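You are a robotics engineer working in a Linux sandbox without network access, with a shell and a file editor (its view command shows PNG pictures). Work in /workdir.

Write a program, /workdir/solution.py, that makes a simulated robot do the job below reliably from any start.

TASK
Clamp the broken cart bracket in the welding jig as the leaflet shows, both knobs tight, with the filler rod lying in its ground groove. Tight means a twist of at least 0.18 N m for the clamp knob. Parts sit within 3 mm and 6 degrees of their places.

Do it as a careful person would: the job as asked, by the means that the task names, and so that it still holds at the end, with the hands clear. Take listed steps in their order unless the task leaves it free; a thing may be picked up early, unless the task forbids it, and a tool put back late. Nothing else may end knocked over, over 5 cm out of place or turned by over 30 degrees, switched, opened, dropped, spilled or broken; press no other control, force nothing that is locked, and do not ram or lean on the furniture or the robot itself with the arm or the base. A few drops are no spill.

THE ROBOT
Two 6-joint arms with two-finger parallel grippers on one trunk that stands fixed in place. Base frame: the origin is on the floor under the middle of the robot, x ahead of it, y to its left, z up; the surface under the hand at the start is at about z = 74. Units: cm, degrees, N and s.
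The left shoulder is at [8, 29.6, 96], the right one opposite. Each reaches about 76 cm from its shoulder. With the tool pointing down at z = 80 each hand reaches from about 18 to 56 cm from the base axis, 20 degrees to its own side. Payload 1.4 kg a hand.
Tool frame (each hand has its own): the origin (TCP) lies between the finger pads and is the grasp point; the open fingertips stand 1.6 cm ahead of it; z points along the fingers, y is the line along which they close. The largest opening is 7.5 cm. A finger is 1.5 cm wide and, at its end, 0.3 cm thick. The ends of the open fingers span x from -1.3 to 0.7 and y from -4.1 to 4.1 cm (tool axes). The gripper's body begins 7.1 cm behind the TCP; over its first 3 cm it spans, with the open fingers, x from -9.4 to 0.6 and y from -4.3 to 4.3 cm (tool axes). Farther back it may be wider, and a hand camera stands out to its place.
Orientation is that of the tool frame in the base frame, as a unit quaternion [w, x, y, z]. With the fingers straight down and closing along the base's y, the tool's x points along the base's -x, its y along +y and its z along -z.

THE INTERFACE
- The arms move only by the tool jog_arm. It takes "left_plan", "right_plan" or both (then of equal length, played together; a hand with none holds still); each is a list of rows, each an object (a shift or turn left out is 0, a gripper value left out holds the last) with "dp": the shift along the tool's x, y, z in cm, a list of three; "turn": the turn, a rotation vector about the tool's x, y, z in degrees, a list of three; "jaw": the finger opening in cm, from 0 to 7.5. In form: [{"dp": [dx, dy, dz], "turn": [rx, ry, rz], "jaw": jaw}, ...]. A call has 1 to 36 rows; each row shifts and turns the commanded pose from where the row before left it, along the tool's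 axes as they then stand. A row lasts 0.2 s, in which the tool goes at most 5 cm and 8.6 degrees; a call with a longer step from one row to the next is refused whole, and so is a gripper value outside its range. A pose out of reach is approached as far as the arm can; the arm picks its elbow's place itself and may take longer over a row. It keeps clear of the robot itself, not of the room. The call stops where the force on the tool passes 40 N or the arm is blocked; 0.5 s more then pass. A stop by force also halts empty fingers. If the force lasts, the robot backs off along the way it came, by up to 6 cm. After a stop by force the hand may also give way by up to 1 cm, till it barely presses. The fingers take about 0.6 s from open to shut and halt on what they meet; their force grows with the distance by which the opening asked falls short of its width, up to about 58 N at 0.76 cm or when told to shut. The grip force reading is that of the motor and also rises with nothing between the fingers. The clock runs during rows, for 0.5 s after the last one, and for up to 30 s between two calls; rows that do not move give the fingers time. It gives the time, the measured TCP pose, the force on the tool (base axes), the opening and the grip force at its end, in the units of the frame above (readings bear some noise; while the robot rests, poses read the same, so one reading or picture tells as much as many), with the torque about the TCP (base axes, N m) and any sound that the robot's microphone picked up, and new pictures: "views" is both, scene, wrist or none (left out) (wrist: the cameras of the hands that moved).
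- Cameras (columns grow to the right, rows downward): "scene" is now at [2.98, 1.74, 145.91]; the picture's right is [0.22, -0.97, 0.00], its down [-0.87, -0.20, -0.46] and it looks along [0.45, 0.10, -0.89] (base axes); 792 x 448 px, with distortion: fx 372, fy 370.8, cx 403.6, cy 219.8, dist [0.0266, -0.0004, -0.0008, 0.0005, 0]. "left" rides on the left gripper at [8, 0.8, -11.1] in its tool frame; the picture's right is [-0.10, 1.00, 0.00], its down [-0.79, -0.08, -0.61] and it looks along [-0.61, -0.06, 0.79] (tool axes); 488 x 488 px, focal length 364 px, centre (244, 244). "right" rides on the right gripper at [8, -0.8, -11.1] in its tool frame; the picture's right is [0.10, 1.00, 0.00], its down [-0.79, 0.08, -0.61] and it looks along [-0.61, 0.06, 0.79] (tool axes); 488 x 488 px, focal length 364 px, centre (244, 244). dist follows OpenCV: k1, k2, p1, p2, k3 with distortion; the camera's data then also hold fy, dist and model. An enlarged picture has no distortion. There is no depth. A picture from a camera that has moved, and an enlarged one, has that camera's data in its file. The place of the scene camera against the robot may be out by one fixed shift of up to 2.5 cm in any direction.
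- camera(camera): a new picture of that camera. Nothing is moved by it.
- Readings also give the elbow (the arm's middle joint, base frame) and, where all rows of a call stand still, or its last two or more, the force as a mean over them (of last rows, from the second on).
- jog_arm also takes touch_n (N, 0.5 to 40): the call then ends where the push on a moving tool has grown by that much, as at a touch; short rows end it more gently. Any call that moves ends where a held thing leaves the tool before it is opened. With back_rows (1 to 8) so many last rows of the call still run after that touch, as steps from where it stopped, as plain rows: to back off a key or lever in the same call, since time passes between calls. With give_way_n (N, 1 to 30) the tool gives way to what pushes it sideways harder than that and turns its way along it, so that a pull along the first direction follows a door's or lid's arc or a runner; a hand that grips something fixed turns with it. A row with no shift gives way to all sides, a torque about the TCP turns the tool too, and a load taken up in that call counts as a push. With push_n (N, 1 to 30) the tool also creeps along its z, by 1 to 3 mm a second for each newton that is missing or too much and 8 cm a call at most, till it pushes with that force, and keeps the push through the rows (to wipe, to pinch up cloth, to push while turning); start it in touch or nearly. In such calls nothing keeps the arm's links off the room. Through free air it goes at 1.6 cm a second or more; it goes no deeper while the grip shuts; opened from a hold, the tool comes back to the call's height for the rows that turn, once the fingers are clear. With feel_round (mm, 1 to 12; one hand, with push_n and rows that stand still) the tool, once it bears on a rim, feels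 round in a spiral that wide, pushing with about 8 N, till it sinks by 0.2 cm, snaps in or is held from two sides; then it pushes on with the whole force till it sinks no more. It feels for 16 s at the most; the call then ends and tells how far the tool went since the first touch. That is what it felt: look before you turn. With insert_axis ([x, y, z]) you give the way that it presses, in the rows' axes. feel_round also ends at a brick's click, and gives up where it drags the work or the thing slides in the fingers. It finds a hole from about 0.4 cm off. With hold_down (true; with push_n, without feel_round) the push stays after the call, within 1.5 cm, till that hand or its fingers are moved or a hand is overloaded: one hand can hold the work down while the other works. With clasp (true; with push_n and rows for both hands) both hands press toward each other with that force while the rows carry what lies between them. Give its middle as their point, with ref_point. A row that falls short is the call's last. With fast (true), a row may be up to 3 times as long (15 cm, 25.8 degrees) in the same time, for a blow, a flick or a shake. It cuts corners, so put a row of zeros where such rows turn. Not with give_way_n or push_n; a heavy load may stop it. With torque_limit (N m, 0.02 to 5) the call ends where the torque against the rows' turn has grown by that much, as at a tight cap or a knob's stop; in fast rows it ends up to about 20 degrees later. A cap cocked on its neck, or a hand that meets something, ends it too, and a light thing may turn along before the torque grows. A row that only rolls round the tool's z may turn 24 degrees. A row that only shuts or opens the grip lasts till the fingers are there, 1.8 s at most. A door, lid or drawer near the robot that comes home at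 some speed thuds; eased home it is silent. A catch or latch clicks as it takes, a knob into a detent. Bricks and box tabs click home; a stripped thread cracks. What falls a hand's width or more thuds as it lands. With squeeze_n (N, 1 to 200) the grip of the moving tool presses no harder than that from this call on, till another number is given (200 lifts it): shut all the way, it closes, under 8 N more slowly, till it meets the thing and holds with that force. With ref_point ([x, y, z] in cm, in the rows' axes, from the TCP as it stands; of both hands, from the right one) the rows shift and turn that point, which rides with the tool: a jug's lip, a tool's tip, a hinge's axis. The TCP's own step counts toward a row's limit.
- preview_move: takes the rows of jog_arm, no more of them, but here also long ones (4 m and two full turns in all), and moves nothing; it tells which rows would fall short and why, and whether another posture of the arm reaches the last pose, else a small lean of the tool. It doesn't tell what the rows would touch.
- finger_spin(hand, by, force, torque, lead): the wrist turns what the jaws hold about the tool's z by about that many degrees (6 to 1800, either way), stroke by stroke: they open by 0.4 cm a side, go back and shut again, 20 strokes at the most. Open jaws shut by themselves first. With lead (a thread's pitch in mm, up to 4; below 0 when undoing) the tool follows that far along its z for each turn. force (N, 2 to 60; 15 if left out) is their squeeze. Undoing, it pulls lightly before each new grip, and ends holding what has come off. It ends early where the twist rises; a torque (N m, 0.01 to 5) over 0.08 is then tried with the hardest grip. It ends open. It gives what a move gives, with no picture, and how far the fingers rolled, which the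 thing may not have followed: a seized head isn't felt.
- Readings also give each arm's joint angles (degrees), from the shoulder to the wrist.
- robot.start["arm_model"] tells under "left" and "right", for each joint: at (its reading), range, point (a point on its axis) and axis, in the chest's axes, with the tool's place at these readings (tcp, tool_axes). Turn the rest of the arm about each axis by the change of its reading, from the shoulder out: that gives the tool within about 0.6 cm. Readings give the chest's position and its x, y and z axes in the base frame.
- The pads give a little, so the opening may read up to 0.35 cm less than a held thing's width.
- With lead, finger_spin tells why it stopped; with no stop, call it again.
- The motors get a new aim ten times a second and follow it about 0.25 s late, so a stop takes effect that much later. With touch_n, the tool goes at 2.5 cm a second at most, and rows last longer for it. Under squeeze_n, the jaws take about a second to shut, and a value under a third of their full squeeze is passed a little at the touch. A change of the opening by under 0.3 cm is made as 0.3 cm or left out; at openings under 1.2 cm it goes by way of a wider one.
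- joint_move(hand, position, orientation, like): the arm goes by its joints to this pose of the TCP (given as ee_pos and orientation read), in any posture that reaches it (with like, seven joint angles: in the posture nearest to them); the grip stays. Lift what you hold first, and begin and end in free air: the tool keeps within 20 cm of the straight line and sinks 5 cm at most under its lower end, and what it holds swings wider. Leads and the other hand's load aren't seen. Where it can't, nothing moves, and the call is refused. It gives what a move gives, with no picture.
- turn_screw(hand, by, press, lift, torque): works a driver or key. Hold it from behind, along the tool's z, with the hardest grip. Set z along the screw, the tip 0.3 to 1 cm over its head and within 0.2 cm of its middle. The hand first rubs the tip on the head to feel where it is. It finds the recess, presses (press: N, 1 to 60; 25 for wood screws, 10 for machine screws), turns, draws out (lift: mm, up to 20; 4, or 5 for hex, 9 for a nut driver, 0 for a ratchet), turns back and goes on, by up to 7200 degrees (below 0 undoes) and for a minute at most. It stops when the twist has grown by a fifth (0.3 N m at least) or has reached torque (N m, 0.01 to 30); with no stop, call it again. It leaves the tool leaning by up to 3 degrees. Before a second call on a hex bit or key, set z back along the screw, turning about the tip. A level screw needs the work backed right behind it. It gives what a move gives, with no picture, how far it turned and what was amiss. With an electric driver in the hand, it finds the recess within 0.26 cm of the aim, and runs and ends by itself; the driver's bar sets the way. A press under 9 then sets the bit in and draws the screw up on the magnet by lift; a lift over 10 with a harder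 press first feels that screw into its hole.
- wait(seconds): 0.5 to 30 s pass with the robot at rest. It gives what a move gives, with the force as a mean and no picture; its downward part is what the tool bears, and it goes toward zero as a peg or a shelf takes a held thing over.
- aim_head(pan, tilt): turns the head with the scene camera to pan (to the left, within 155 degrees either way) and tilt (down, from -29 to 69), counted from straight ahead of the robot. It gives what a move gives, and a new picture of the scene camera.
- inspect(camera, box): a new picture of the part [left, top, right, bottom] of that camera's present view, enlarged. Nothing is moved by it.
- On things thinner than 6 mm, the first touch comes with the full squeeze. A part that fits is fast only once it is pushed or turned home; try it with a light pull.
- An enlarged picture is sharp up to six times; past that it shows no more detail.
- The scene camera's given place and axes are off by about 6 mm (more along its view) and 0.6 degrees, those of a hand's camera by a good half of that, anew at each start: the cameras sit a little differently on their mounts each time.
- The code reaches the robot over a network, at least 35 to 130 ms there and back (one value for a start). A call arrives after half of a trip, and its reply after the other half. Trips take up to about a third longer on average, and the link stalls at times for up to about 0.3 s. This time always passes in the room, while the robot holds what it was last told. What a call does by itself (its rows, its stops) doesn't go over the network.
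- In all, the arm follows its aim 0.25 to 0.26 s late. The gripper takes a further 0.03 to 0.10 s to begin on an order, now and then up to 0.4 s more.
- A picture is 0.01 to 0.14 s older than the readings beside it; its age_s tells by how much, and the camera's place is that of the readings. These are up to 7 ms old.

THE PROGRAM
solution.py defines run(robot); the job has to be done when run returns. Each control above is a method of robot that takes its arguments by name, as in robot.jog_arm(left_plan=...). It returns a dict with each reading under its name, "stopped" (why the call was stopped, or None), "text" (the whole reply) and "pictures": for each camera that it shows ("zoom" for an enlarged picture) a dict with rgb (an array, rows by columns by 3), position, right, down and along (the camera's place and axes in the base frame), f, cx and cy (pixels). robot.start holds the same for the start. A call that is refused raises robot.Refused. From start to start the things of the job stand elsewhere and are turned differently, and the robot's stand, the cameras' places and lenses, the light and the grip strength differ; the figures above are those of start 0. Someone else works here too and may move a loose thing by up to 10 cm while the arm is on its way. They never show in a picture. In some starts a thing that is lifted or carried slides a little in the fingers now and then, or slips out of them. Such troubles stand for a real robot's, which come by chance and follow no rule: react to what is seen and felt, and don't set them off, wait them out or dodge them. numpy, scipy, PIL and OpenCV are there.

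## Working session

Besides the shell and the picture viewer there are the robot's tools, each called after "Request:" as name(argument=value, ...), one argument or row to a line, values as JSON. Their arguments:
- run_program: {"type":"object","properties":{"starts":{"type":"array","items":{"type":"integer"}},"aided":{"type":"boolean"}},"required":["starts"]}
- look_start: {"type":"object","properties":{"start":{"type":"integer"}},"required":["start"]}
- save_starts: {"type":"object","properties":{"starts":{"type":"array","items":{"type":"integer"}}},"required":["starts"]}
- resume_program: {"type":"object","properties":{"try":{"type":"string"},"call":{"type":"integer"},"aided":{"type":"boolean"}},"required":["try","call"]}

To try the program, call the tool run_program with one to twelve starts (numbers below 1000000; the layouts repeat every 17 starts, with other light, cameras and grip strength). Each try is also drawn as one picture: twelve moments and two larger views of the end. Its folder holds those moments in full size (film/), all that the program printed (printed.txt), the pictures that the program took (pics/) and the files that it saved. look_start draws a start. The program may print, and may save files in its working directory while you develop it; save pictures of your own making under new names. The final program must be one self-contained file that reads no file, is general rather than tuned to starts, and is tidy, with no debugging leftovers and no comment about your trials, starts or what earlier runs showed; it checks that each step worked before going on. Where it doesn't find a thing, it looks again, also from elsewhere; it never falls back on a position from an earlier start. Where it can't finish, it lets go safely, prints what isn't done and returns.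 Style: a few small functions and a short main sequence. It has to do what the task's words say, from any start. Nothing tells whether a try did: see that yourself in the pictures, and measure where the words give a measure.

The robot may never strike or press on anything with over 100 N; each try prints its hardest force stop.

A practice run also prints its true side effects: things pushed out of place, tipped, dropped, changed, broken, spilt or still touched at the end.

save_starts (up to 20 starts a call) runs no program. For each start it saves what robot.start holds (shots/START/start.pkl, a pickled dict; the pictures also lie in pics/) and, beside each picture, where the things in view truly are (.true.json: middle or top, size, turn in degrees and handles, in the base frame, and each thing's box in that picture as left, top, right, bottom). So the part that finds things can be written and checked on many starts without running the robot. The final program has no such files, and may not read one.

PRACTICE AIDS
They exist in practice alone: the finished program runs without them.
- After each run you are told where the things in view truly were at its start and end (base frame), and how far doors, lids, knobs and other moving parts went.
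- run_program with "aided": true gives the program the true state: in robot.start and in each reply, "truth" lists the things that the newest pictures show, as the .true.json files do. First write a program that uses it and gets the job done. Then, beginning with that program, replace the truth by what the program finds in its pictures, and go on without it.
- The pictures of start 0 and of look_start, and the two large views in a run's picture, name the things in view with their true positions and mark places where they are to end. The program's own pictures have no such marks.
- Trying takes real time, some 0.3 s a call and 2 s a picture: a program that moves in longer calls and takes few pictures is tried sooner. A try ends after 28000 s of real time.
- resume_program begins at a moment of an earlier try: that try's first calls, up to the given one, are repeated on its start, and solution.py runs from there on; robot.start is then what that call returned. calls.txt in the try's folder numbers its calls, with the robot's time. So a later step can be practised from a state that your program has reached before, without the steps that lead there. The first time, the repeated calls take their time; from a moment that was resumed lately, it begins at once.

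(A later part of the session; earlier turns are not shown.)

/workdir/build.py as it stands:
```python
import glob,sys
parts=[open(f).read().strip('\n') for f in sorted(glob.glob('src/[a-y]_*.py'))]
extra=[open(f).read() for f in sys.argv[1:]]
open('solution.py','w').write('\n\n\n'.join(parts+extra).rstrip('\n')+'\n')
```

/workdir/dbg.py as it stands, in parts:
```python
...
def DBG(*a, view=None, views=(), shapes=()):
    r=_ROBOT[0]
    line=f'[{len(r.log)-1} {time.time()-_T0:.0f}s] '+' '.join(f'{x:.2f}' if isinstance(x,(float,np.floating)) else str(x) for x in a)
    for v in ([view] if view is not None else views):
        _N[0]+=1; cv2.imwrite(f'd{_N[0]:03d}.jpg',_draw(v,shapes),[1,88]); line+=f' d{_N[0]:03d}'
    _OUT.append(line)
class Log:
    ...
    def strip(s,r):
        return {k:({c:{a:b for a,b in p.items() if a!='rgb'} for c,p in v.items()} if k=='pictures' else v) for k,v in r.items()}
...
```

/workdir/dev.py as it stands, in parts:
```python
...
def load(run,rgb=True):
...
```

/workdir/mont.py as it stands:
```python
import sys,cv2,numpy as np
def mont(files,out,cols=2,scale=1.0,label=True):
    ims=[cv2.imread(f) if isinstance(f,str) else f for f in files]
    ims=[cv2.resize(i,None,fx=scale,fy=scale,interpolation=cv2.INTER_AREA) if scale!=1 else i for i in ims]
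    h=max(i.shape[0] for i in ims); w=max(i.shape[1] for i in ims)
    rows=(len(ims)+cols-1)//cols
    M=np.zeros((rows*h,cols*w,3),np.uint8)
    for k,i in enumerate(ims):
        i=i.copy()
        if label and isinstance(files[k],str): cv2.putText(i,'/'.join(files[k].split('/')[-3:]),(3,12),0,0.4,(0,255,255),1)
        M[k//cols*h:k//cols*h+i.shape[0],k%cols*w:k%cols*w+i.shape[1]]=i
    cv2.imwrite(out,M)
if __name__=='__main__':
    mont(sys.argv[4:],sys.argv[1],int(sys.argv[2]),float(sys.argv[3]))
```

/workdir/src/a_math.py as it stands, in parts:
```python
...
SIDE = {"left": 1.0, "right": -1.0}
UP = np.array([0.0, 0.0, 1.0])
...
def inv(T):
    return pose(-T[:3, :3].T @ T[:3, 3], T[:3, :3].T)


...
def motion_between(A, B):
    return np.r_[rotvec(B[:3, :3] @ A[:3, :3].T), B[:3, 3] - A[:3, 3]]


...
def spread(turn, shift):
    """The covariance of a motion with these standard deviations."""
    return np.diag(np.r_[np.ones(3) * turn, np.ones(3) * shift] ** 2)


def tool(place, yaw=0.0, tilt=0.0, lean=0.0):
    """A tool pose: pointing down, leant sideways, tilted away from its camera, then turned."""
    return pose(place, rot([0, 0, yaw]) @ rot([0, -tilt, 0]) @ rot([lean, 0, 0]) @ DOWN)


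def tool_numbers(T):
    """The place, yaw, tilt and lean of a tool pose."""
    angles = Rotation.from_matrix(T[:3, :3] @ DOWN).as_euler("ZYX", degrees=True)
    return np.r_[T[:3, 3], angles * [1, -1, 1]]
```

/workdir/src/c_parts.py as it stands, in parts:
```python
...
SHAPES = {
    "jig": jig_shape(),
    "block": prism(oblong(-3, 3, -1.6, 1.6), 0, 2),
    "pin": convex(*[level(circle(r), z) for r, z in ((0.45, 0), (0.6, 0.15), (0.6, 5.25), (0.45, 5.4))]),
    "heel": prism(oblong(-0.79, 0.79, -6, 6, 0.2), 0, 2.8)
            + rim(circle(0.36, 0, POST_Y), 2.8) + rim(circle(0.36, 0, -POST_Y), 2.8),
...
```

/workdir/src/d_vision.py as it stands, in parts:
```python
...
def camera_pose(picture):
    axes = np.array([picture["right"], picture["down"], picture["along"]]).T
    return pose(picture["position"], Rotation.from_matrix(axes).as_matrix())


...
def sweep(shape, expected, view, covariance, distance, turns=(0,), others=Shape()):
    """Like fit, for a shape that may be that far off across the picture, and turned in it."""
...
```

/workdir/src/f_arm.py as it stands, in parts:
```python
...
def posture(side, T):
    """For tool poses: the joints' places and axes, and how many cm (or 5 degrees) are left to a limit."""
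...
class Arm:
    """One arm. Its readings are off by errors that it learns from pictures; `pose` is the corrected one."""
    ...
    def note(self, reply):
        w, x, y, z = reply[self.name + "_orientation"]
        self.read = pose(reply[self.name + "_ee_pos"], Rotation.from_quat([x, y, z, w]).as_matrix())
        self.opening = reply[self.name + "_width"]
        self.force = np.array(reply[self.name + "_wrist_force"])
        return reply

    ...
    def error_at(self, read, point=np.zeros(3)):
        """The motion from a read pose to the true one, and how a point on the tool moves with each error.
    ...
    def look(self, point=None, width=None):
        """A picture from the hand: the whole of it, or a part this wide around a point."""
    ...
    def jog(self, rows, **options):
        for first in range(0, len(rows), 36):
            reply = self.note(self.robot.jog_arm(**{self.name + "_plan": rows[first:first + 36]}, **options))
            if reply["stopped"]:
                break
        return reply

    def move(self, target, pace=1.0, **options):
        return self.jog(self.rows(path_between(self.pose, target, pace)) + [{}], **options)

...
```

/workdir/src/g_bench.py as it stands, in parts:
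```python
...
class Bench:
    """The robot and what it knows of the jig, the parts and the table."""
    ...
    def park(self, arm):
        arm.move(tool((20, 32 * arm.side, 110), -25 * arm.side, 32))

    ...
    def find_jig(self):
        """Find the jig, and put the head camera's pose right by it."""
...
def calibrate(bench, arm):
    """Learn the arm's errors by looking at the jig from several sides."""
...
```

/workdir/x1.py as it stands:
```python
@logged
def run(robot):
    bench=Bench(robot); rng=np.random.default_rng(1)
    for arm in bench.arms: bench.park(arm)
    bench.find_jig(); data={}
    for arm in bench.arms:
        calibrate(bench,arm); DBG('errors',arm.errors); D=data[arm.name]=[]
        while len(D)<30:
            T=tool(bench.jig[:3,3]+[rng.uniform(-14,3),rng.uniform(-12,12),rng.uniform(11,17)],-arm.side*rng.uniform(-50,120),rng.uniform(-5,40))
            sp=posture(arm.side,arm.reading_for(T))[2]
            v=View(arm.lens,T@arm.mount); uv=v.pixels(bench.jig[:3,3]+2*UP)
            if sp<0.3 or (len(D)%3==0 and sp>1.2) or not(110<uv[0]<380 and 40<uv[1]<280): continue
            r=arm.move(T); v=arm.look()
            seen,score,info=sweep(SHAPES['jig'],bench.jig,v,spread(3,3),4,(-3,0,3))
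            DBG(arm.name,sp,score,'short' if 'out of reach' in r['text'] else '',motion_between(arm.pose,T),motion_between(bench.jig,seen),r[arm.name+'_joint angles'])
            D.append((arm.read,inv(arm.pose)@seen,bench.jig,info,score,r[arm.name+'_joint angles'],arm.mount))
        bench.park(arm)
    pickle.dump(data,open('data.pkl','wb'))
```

```bash
cd /workdir; grep -v mount runs/009_start0/dbg.txt | sed -n '1,37p' | awk '{print}' | python3 -c "
import sys,re
for l in sys.stdin:
    v=re.findall(r'\[([^\]]*)\]',l)
    if len(v)==4 and max(abs(float(x)) for x in v[2].split())>0.9: print(l.strip())
"; grep -v mount runs/009_start3/dbg.txt | sed -n '42,80p' | python3 -c "
import sys,re
for l in sys.stdin:
    v=re.findall(r'\[([^\]]*)\]',l)
    if len(v)==4 and max(abs(float(x)) for x in v[2].split())>0.9: print(l.strip())
"; python3 - <<'E'
from dev import *
for run in ('009_start0','009_start3'):
    data=pickle.load(open(f'runs/{run}/data.pkl','rb'))
    for h,D in data.items(): print(run,h,sorted(round(d[5][3]) for d in D)[:10])
E
```

```text
[32 40s] left 1.02 0.83  [ 0.59  0.45 -0.04 -0.06  0.01 -0.18] [-2.42 -2.82  0.21  1.75 -1.25  1.33] [42.6, 54.6, 0.0, 38.8, 72.8, 101.4, 59.4]
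[38 46s] left 0.49 0.47  [ 3.62  3.78  0.24 -1.37  1.61 -0.36] [-2.68 -4.45  0.12  2.41 -1.64  1.64] [51.4, 61.6, 0.0, 30.3, 77.7, 107.9, 94.7]
[44 54s] left 0.73 0.84  [ 0.9   1.34 -0.2  -0.44  0.16 -0.33] [-2.87 -4.12  0.07  2.69 -1.53  2.31] [33.4, 58.4, 0.0, 34.3, 76.7, 91.5, 19.4]
[50 61s] left 1.00 0.85  [ 0.11  0.2   0.18 -0.14  0.01  0.16] [ 0.64 -0.95  0.11  0.14  0.16 -0.12] [43.7, 60.3, 0.0, 36.7, 76.8, 89.5, 89.5]
[56 68s] left 0.91 0.79  [ 0.63  0.35 -0.02  0.02  0.09 -0.14] [-1.22 -1.27  0.11  0.79 -0.53  0.57] [45.5, 57.6, 0.0, 37.6, 72.1, 104.5, 68.6]
[62 78s] left 0.87 0.92  [ 3.88  3.41 -0.41 -1.56  1.65  0.25] [ 2.59  3.52 -0.39 -1.89  1.35 -1.2 ] [44.6, 60.3, 0.0, 33.4, 76.8, 92.1, -48.3]
[80 97s] left 0.85 0.78  [ 0.27 -0.04  0.42  0.01  0.15  0.06] [-2.7  -3.35 -0.    1.93 -1.54  1.46] [40.8, 63.3, 0.0, 34.4, 68.8, 95.4, 36.9]
[82 99s] left 9.84 0.21  [-0.53 -0.89 -0.43  0.36 -0.34 -0.06] [ 2.13 -1.16 -3.44  2.41  0.36  2.76] [34.1, 29.8, 0.0, 85.7, 39.7, 94.1, 11.5]
[103 103s] right 0.62 0.85  [ 0.22 -0.76  0.75  0.32  0.13  0.01] [-1.52  3.49 -0.11 -2.24 -1.25 -1.43] [24.7, 59.4, 0.0, 39.2, 85.6, 88.6, -18.4]
[143 153s] right 6.28 0.49  [-0.33  0.68 -0.22 -0.39 -0.    0.17] [ 0.66 -5.2  -2.36  4.12 -1.37  2.81] [37.2, 35.7, 0.0, 86.0, 55.5, 90.9, 10.9]
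009_start0 left [30, 33, 34, 34, 36, 37, 38, 38, 39, 40]
009_start0 right [32, 32, 34, 34, 34, 34, 36, 38, 39, 39]
009_start3 left [23, 27, 31, 34, 37, 38, 39, 39, 40, 42]
009_start3 right [33, 38, 39, 43, 45, 45, 45, 47, 49, 50]
```

```bash
cd /workdir; cat > t4.py <<'E'
from dev import *
for run,rng,h in (('009_start0',(29,31,33,37,39,43,45,55,61,63,79,81),'left'),('009_start3',(73,75,102,104,142),'right')):
    L=load(run,False)
    for i in rng:
        n,k,r=L[i]; h=list(k)[0][:-5]
        a=Arm.__new__(Arm); a.name=h; a.note(r); p=L[i+1][2]['pictures'][h]; r2=L[i+1][2]
        print(i,len(k[h+'_plan']),round(r['clock']-L[i-2][2]['clock'],1),(inv(a.read)@camera_pose(p))[:3,3],p.get('age_s'),r[h+'_joint angles'],r[h+'_wrist_force'],r[h+'_moment'],[l for l in r['text'].split('\n') if 'hand' in l or 'row' in l])
print(r2['text'])
E
python3 t4.py;  python3 mont.py v/a.png 3 1 runs/009_start0/pics/0{32,38,82}_left.png
```

```text
29 7 2.4 [  8.16   0.79 -11.06] 0.031 [47.9, 28.5, 0.0, 92.9, 40.9, 101.4, 43.7] [-0.4, 1.3, -0.5] [-0.04, 0.02, 0.01] []
31 5 2.2 [  8.15   0.91 -11.08] 0.05 [42.6, 54.6, 0.0, 38.8, 72.8, 101.4, 59.4] [-3.2, 2.6, -1.7] [-0.05, 0.02, 0.01] []
33 8 2.6 [  8.19   0.8  -11.1 ] 0.021 [45.9, 18.8, 0.0, 112.6, 14.5, 106.5, 28.5] [1.1, -0.4, -0.7] [-0.01, -0.07, 0.01] []
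37 7 2.6 [  8.15   0.87 -10.93] 0.052 [51.4, 61.6, 0.0, 30.3, 77.7, 107.9, 94.7] [-3.5, 3.3, -2.7] [-0.24, -0.15, 0.01] []
39 22 5.3 [  8.07   0.75 -11.03] 0.044 [47.4, 35.6, 0.0, 82.4, 61.2, 90.0, -18.2] [1.1, -1.2, -0.5] [0.01, 0.02, 0.01] []
43 5 2.5 [  8.13   0.77 -11.07] 0.035 [33.4, 58.4, 0.0, 34.3, 76.7, 91.5, 19.4] [-3.8, 2.2, -0.9] [-0.02, -0.05, 0.01] []
45 17 4.4 [  8.04   0.72 -11.04] 0.043 [38.2, 27.7, 0.0, 98.3, 42.4, 76.4, -60.6] [1.0, -1.4, 0.0] [0.04, -0.02, -0.01] []
55 6 2.6 [  8.13   0.85 -11.  ] 0.039 [45.5, 57.6, 0.0, 37.6, 72.1, 104.5, 68.6] [-3.1, 2.2, -0.9] [0.0, 0.02, 0.02] []
61 24 6.5 [  8.06   0.68 -11.05] 0.041 [44.6, 60.3, 0.0, 33.4, 76.8, 92.1, -48.3] [2.4, -2.2, 0.0] [-0.2, -0.23, 0.01] []
63 13 3.5 [  8.14   0.77 -11.06] 0.035 [35.5, 54.0, 0.0, 48.8, 71.6, 91.7, 3.5] [-1.9, 0.7, 0.2] [-0.01, -0.01, 0.03] []
79 14 4.0 [  8.16   0.81 -11.11] 0.022 [40.8, 63.3, 0.0, 34.4, 68.8, 95.4, 36.9] [-3.5, 2.4, -0.1] [0.01, -0.01, -0.02] []
81 5 2.0 [  8.08   0.75 -10.98] 0.043 [34.1, 29.8, 0.0, 85.7, 39.7, 94.1, 11.5] [2.2, -1.4, -0.1] [-0.01, 0.01, -0.03] []
73 4 1.7 [  8.     0.68 -10.98] 0.113 [50.0, 69.0, 0.0, 23.1, 79.4, 102.3, 45.7] [2.0, -1.1, 0.2] [0.03, 0.04, -0.01] []
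75 15 3.8 [  7.98   0.76 -10.99] 0.097 [34.3, 39.7, 0.0, 75.3, 46.2, 73.3, -39.7] [1.2, -0.6, 0.3] [0.01, 0.02, 0.01] []
102 8 3.2 [  7.91  -0.77 -10.98] 0.118 [24.7, 59.4, 0.0, 39.2, 85.6, 88.6, -18.4] [4.0, 1.7, 0.4] [-0.04, 0.03, -0.04] []
104 17 4.2 [  8.07  -0.72 -11.05] 0.124 [29.0, 24.0, 0.0, 100.5, 55.8, 103.2, 71.4] [2.0, 1.0, 0.0] [0.04, 0.01, 0.02] []
142 5 2.0 [  8.02  -0.78 -11.09] 0.105 [37.2, 35.7, 0.0, 86.0, 55.5, 90.9, 10.9] [-2.5, -1.4, 0.3] [0.02, -0.02, 0.03] []
taken[ WARN:0@0.007] global loadsave.cpp:275 findDecoder imread_('runs/009_start0/pics/032_left.png'): can't open/read file: check file path/integrity
Traceback (most recent call last):
  File "/workdir/mont.py", line 14, in <module>
    mont(sys.argv[4:],sys.argv[1],int(sys.argv[2]),float(sys.argv[3]))
    ~~~~^^^^^^^^^^^^^^^^^^^^^^^^^^^^^^^^^^^^^^^^^^^^^^^^^^^^^^^^^^^^^^
  File "/workdir/mont.py", line 5, in mont
    h=max(i.shape[0] for i in ims); w=max(i.shape[1] for i in ims)
  File "/workdir/mont.py", line 5, in <genexpr>
    h=max(i.shape[0] for i in ims); w=max(i.shape[1] for i in ims)
          ^^^^^^^
AttributeError: 'NoneType' object has no attribute 'shape'
```

```bash
cd /workdir; python3 - <<'E'
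from dev import *
L=load('009_start0',False); out=[]
for i in (29,31,41,43,77,79,81):
    a=Arm.__new__(Arm); a.name='left'; a.note(L[i][2]); out.append(tool_numbers(a.read).round(2).tolist())
open('x1.py','w').write(f'''
@logged
def run(robot):
    bench=Bench(robot); arm=bench.arms[0]
    for a in bench.arms: bench.park(a)
    bench.find_jig(); calibrate(bench,arm)
    for pace in (1,0.5):
      for n in {out}:
        R=tool(n[:3],*n[3:]); T=arm.error_at(R)[0]@R
        r=arm.move(T,pace)
        for k in range(3):
            v=arm.look(); seen,score,info=sweep(SHAPES['jig'],bench.jig,v,spread(3,3),4,(-3,0,3))
            DBG(pace,k,r['clock'],score,motion_between(arm.pose,T),motion_between(bench.jig,seen),r['left_joint angles'],r['left_wrist_force'])
            if k==0 and abs(motion_between(bench.jig,seen)).max()<0.8 and abs(motion_between(arm.pose,T)).max()<1: break
            r=arm.jog([{{}}])
''')
E
python3 build.py dbg.py x1.py
```

```text
(no output)
```

Request:
run_program(
  starts=[0],
)

```text
start 0: the program ran to its end; ended at 91 s after 82 calls; force stops 0; side effects: none; picture: runs/010_start0/film.png
truly, at the start (base frame, cm): backing block middle [31.6, 0.7, 75.0], turned 177.0 degrees; heel bar middle [41.0, -15.5, 75.4], turned -175.0 degrees; locating pin middle [37.3, 23.4, 77.2], turned -73.0 degrees; locating pin middle [38.6, 19.2, 77.2], turned -73.0 degrees; round bracket half middle [57.0, 23.2, 75.0], turned 96.0 degrees; square bracket half middle [63.1, -30.6, 75.0], turned -112.0 degrees; clamp strap middle [37.5, 41.2, 74.5], turned 102.0 degrees; clamp strap middle [24.4, 6.3, 74.5], turned -57.0 degrees; filler rod middle [39.8, -21.3, 75.6], turned -73.0 degrees; clamp knob middle [37.0, -29.0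, 75.1], turned 79.0 degrees; clamp knob middle [56.5, -7.3, 75.1], turned -80.0 degrees; drink holder middle [27.5, -48.8, 76.8], turned -90.0 degrees; console lid middle [36.5, -44.5, 75.2], turned -90.0 degrees; ball cup middle [44.5, -40.5, 75.1], turned -90.0 degrees; ball cup middle [44.5, -47.1, 75.1], turned -90.0 degrees; pin block middle [37.9, 21.3, 75.1], turned -73.0 degrees
truly, at the end (base frame, cm): backing block middle [31.6, 0.7, 75.0], turned 177.0 degrees; heel bar middle [41.0, -15.5, 75.4], turned -175.0 degrees; locating pin middle [37.3, 23.4, 77.2], turned -73.0 degrees; locating pin middle [38.6, 19.2, 77.2], turned -73.0 degrees; round bracket half middle [57.0, 23.2, 75.0], turned 96.0 degrees; square bracket half middle [63.1, -30.6, 75.0], turned -112.0 degrees; clamp strap middle [37.5, 41.2, 74.5], turned 102.0 degrees; clamp strap middle [24.4, 6.3, 74.5], turned -57.0 degrees; filler rod middle [39.8, -21.3, 75.6], turned -73.0 degrees; clamp knob middle [37.0, -29.0, 75.1], turned 79.0 degrees; clamp knob middle [56.5, -7.3, 75.1], turned -80.0 degrees; pin block middle [37.9, 21.3, 75.1], turned -73.0 degrees; weld set-up leaflet middle [75.1, 1.5, 87.3], turned -93.0 degrees; rod rest middle [39.8, -21.3, 74.8], turned -73.0 degrees; drink holder middle [27.5, -48.8, 76.8], turned -90.0 degrees; console lid middle [36.5, -44.5, 75.2], turned -90.0 degrees
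```

```bash
cd /workdir; grep -v mount runs/010_start0/dbg.txt | cut -c1-200
```

```text
[9 15s] jig left 0.88 [ 1.22 -5.23  1.28  5.07  1.7   1.88] d001
[18 22s] jig left 0.85 [-0.45 -0.69 -0.09 -0.86 -0.71  0.13] d005
[20 24s] jig left 0.86 [ 0.34 -0.14  0.13 -0.08  0.12 -0.01] d006
[22 27s] jig left 0.85 [-0.26  0.07  0.09 -0.07 -0.03 -0.1 ] d007
[24 29s] jig left 0.82 [ 0.   -0.27 -0.08  0.12 -0.14  0.14] d008
[26 31s] 1 0 32.10 0.87 [ 0.04  0.35 -0.33 -0.07 -0.06 -0.15] [-0.13 -0.08 -0.16 -0.06 -0.05 -0.02] [47.9, 28.3, 0.0, 92.9, 40.8, 101.7, 43.9] [-0.5, 0.0, -0.5]
[28 32s] 1 0 34.10 0.81 [ 0.22  0.    0.14 -0.   -0.07  0.25] [-1.62 -1.79  0.1   1.13 -0.78  0.82] [42.5, 53.8, 0.0, 40.9, 71.3, 101.3, 59.2] [-3.0, 3.1, -0.8]
[30 33s] 1 1 35.20 0.82 [ 0.4   0.28  0.16 -0.03 -0.02  0.13] [-0.12 -0.17  0.06  0.04  0.14 -0.13] [42.5, 53.8, 0.0, 40.6, 71.4, 101.3, 59.2] [-2.8, 2.8, -1.1]
[32 34s] 1 2 36.20 0.82 [ 0.4   0.28  0.16 -0.04 -0.01  0.13] [-0.12 -0.14  0.06  0.05  0.13 -0.13] [42.5, 53.8, 0.0, 40.5, 71.4, 101.3, 59.2] [-2.7, 2.3, -0.8]
[35 36s] 1 0 39.00 0.87 [-0.47 -0.32 -0.19 -0.03  0.1  -0.17] [-0.03 -0.15 -0.01  0.1   0.06  0.05] [37.7, 16.6, 0.0, 101.7, 39.2, 101.0, 31.7] [2.0, -1.1, 0.0]
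[37 38s] 1 0 41.00 0.84 [ 0.42  0.86 -0.22 -0.16  0.14 -0.22] [-2.87 -4.16  0.07  2.64 -1.49  2.34] [33.4, 57.4, 0.0, 35.7, 75.3, 91.5, 19.6] [-3.6, 2.4, -0.6]
[39 39s] 1 1 42.00 0.83 [ 0.15  0.44 -0.22 -0.09  0.11  0.13] [-1.48 -1.9   0.05  1.44 -0.76  0.98] [33.4, 57.9, 0.0, 35.5, 75.5, 91.5, 19.6] [-3.4, 1.9, -0.7]
[41 40s] 1 2 43.00 0.82 [ 0.3   0.76 -0.22 -0.23  0.15  0.04] [-0.1   0.29  0.03  0.3  -0.01  0.02] [33.4, 57.9, 0.0, 35.2, 75.4, 91.5, 19.6] [-3.6, 2.0, -1.2]
[44 42s] 1 0 47.30 0.81 [-0.34 -0.87  0.14  0.28 -0.24 -0.14] [-0.2   0.05  0.03 -0.   -0.12  0.03] [37.2, 15.5, 0.0, 106.1, 36.1, 78.3, -33.3] [0.8, -0.3, 1.4]
[46 45s] 1 0 50.90 0.78 [ 0.34  0.11  0.25  0.12  0.01 -0.22] [-1.67 -1.88  0.09  1.14 -0.93  0.87] [40.9, 62.0, 0.0, 36.5, 67.6, 95.3, 36.7] [-3.2, 2.9, 0.0]
[48 46s] 1 1 52.00 0.79 [ 0.45  0.22  0.37  0.07  0.05 -0.2 ] [-0.24 -0.03 -0.07  0.2  -0.17 -0.02] [40.9, 62.2, 0.0, 36.1, 67.7, 95.3, 36.7] [-2.3, 2.2, -0.5]
[50 47s] 1 2 53.10 0.79 [ 0.45  0.22  0.37  0.05  0.04 -0.19] [-0.22 -0.   -0.06  0.22 -0.16 -0.03] [40.9, 62.2, 0.0, 36.1, 67.7, 95.3, 36.7] [-2.8, 2.4, -1.2]
[53 49s] 1 0 55.90 0.48 [-0.77 -0.44 -0.34  0.36 -0.15 -0.08] [ 1.29  3.51 -0.64 -2.11  0.91 -3.1 ] [34.4, 29.5, 0.0, 85.7, 40.6, 94.7, 12.0] [1.3, -1.5, 0.3]
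[55 50s] 1 1 57.00 0.80 [-0.89 -0.41 -0.35  0.44 -0.21  0.05] [-0.13  0.04 -0.25 -0.06  0.06 -0.05] [34.4, 29.5, 0.0, 86.0, 40.5, 94.7, 12.0] [0.7, -1.1, -0.1]
[57 51s] 1 2 58.10 0.80 [-0.89 -0.41 -0.35  0.44 -0.21  0.06] [-0.14  0.03 -0.26 -0.05  0.06 -0.06] [34.4, 29.5, 0.0, 86.0, 40.5, 94.7, 12.0] [0.6, -0.2, 0.2]
[60 53s] 0.50 0 61.40 0.86 [ 0.56 -0.04  0.28 -0.29  0.19  0.07] [-0.06 -0.24 -0.01  0.03 -0.02  0.02] [47.6, 28.9, 0.0, 92.5, 40.3, 100.8, 43.1] [1.0, 0.3, -0.3]
[62 55s] 0.50 0 64.20 0.81 [-0.01  0.11 -0.11  0.04 -0.17  0.09] [ 0.01 -0.05  0.2   0.1   0.28 -0.11] [42.5, 53.6, 0.0, 40.9, 71.7, 101.6, 59.4] [-2.8, 1.8, -0.6]
[64 57s] 0.50 0 67.10 0.87 [-0.34  0.03 -0.16 -0.05  0.03 -0.12] [ 0.   -0.05  0.07  0.1   0.15 -0.02] [37.7, 16.2, 0.0, 102.4, 38.6, 101.2, 31.6] [1.1, -1.0, -0.9]
[66 59s] 0.50 0 69.80 0.84 [ 0.52  0.62 -0.34 -0.2   0.18  0.01] [-2.9  -4.2   0.1   2.67 -1.51  2.06] [33.4, 57.9, 0.0, 35.3, 75.4, 91.3, 19.7] [-3.6, 3.0, -0.3]
[68 60s] 0.50 1 70.90 0.83 [ 0.78  0.93 -0.22 -0.35  0.25 -0.05] [-0.26  0.2  -0.06  0.34 -0.08  0.03] [33.4, 57.9, 0.0, 35.0, 75.3, 91.3, 19.7] [-3.0, 1.3, 0.1]
[70 61s] 0.50 2 72.00 0.82 [ 0.78  0.93 -0.22 -0.36  0.25 -0.06] [-0.24  0.26 -0.07  0.34 -0.07  0.04] [33.4, 57.9, 0.0, 35.0, 75.3, 91.3, 19.7] [-2.7, 1.6, -1.3]
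[73 64s] 0.50 0 78.50 0.82 [-0.78 -0.85  0.07  0.3  -0.23 -0.18] [-0.25  0.03  0.01  0.02 -0.11  0.07] [37.4, 15.7, 0.0, 105.8, 36.5, 78.8, -33.1] [0.9, -0.1, 0.1]
[75 68s] 0.50 0 84.90 0.78 [ 0.44 -0.    0.37  0.1   0.15 -0.1 ] [-0.8  -0.87  0.11  0.67 -0.54  0.31] [40.9, 63.0, 0.0, 34.7, 68.6, 95.1, 36.6] [-2.9, 2.0, -0.5]
[77 69s] 0.50 1 85.90 0.79 [ 0.44  0.1   0.48  0.04  0.18 -0.16] [-0.09 -0.07 -0.02  0.31 -0.19 -0.03] [40.9, 63.1, 0.0, 34.4, 68.7, 95.1, 36.6] [-3.2, 2.2, -0.7]
[79 71s] 0.50 2 87.00 0.79 [ 0.44  0.1   0.48  0.04  0.18 -0.17] [-0.11 -0.05 -0.04  0.3  -0.19 -0.02] [40.9, 63.1, 0.0, 34.4, 68.7, 95.1, 36.6] [-1.9, 2.6, -0.4]
[82 73s] 0.50 0 90.60 0.80 [-0.54  0.1  -0.42 -0.06 -0.01 -0.03] [ 0.25  0.69  0.01 -0.45  0.46 -0.41] [34.2, 30.0, 0.0, 85.2, 40.1, 94.7, 11.9] [1.9, -1.3, 0.2]
[82 73s] spent {'jog_arm': (42, 33), 'aim_head': (1, 1), 'inspect': (6, 6), 'camera': (33, 19)}
```

```bash
cd /workdir; cat > t6.py <<'E'
from dev import *
for run,h in (('009_start0','left'),('009_start3','right')):
    D=pickle.load(open(f'runs/{run}/data.pkl','rb'))[h]
    rows=[]
    for d in D:
        true=d[2]@inv(d[1]); m=motion_between(d[0],true); pl,ax,sp=posture(SIDE[h],d[0]); n=ax[1]; o=np.cross(n,UP); B=np.array([o,n,UP])
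        rows.append(np.r_[np.array(d[5])[[0,1,3,4,5,6]],B@m[:3],B@m[3:],d[4]])
    rows=np.array(rows); print(run,h); print(rows[np.argsort(rows[:,2])][::2])
E
python3 t6.py
```

```text
009_start0 left
[[ 51.4   61.6   30.3   77.7  107.9   94.7   -2.17  11.42  -1.54  -3.77   0.8   -2.58   0.47]
 [ 33.4   58.4   34.3   76.7   91.5   19.4   -0.19  11.03  -1.45  -3.46   0.92  -2.49   0.84]
 [ 39.1   56.5   36.2   76.    76.3  -77.7    0.27   6.08  -1.21  -1.78   1.1   -0.94   0.82]
 [ 45.5   57.6   37.6   72.1  104.5   68.6   -0.31   8.24  -1.48  -2.43   1.05  -1.35   0.79]
 [ 42.6   54.6   38.8   72.8  101.4   59.4   -0.37  10.11  -1.6   -2.99   0.98  -2.08   0.83]
 [ 35.5   54.    48.8   71.6   91.7    3.5   -0.21   5.91  -1.33  -1.53   1.05   0.1    0.84]
 [ 27.1   42.9   65.9   67.9   90.3    4.5   -0.42   6.17  -1.33  -1.09   0.89   0.33   0.89]
 [ 45.3   43.7   70.    52.3  102.1   60.9   -0.22   6.63  -1.37  -1.63   1.25  -0.53   0.84]
 [ 61.9   37.2   77.7   53.3  128.7   82.2   -0.44   7.28  -1.09  -1.83   1.33  -0.71   0.8 ]
 [ 47.4   35.6   82.4   61.2   90.   -18.2   -0.35   6.04  -1.1   -1.44   1.44   0.24   0.89]
 [ 47.7   33.9   88.4   49.2   98.6   75.    -0.51   6.45  -1.26  -1.69   1.32  -0.38   0.87]
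 [ 42.7   28.6   94.5   43.5   92.3   17.3   -0.12   5.56  -1.43  -1.09   1.25   0.09   0.88]
 [ 38.2   27.7   98.3   42.4   76.4  -60.6   -0.06   5.99  -1.26  -1.32   1.32  -0.39   0.87]
 [ 35.4   24.5  100.8   45.9   97.    66.3   -0.64   6.41  -1.27  -1.41   1.11  -0.19   0.86]
 [ 37.4   15.6  106.5   34.6   78.7  -33.     0.25   5.92  -1.4   -1.33   1.16  -0.73   0.82]]
009_start3 right
[[ 29.3   63.7   33.    84.    89.    -3.    -0.86  -5.42   0.79   0.57  -0.17   0.29   0.82]
 [ 24.7   59.4   39.2   85.6   88.6  -18.4   -0.69  -9.4    0.74   2.61  -0.24   1.94   0.85]
 [ 30.    53.1   44.6   83.8   84.1  -49.7   -0.86  -5.48   0.83   1.01  -0.24   0.57   0.82]
 [ 44.5   54.6   45.1   84.   111.7   85.2   -0.86  -5.47   0.57   1.04   0.15   0.61   0.81]
 [ 40.5   51.8   48.6   83.1   91.8   40.8   -0.8   -5.52   0.58   0.94  -0.11   0.39   0.86]
 [ 24.9   50.2   51.4   84.9   74.6  -92.9   -1.14  -6.08   0.88   1.05  -0.31   0.67   0.87]
 [ 33.2   50.7   54.4   81.9   91.4  -61.2   -0.69  -5.44   0.67   1.08  -0.33   0.47   0.81]
 [ 37.3   40.4   78.1   64.4   95.8   67.6   -0.63  -5.46   0.59   0.96  -0.09   0.52   0.85]
 [ 35.1   36.6   79.3   53.9   93.2   13.1   -0.76  -5.41   0.45   0.94  -0.07   0.78   0.82]
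 [ 12.4   36.9   82.2   62.9   63.4  -82.1   -0.79  -5.76   0.7    1.2   -0.64   0.63   0.83]
 [ 24.4   29.7   89.8   56.6   73.3  -59.2   -0.74  -5.62   0.7    1.1   -0.44   0.8    0.83]
 [ 29.7   24.6   95.6   53.4   91.7    9.3   -0.62  -5.46   0.64   0.93  -0.22   0.71   0.85]
 [ 31.    19.1  100.4   40.8   87.3   -3.2   -0.72  -5.25   0.05   0.86  -0.36   1.24   0.83]
 [ 34.2   18.4  102.3   62.6   89.1  -13.5   -0.66  -5.46   0.68   0.91  -0.22   0.39   0.86]
 [ 26.7   18.1  107.9   38.    83.8  -14.3   -0.71  -5.43   0.54   0.94  -0.4    1.06   0.81]]
```

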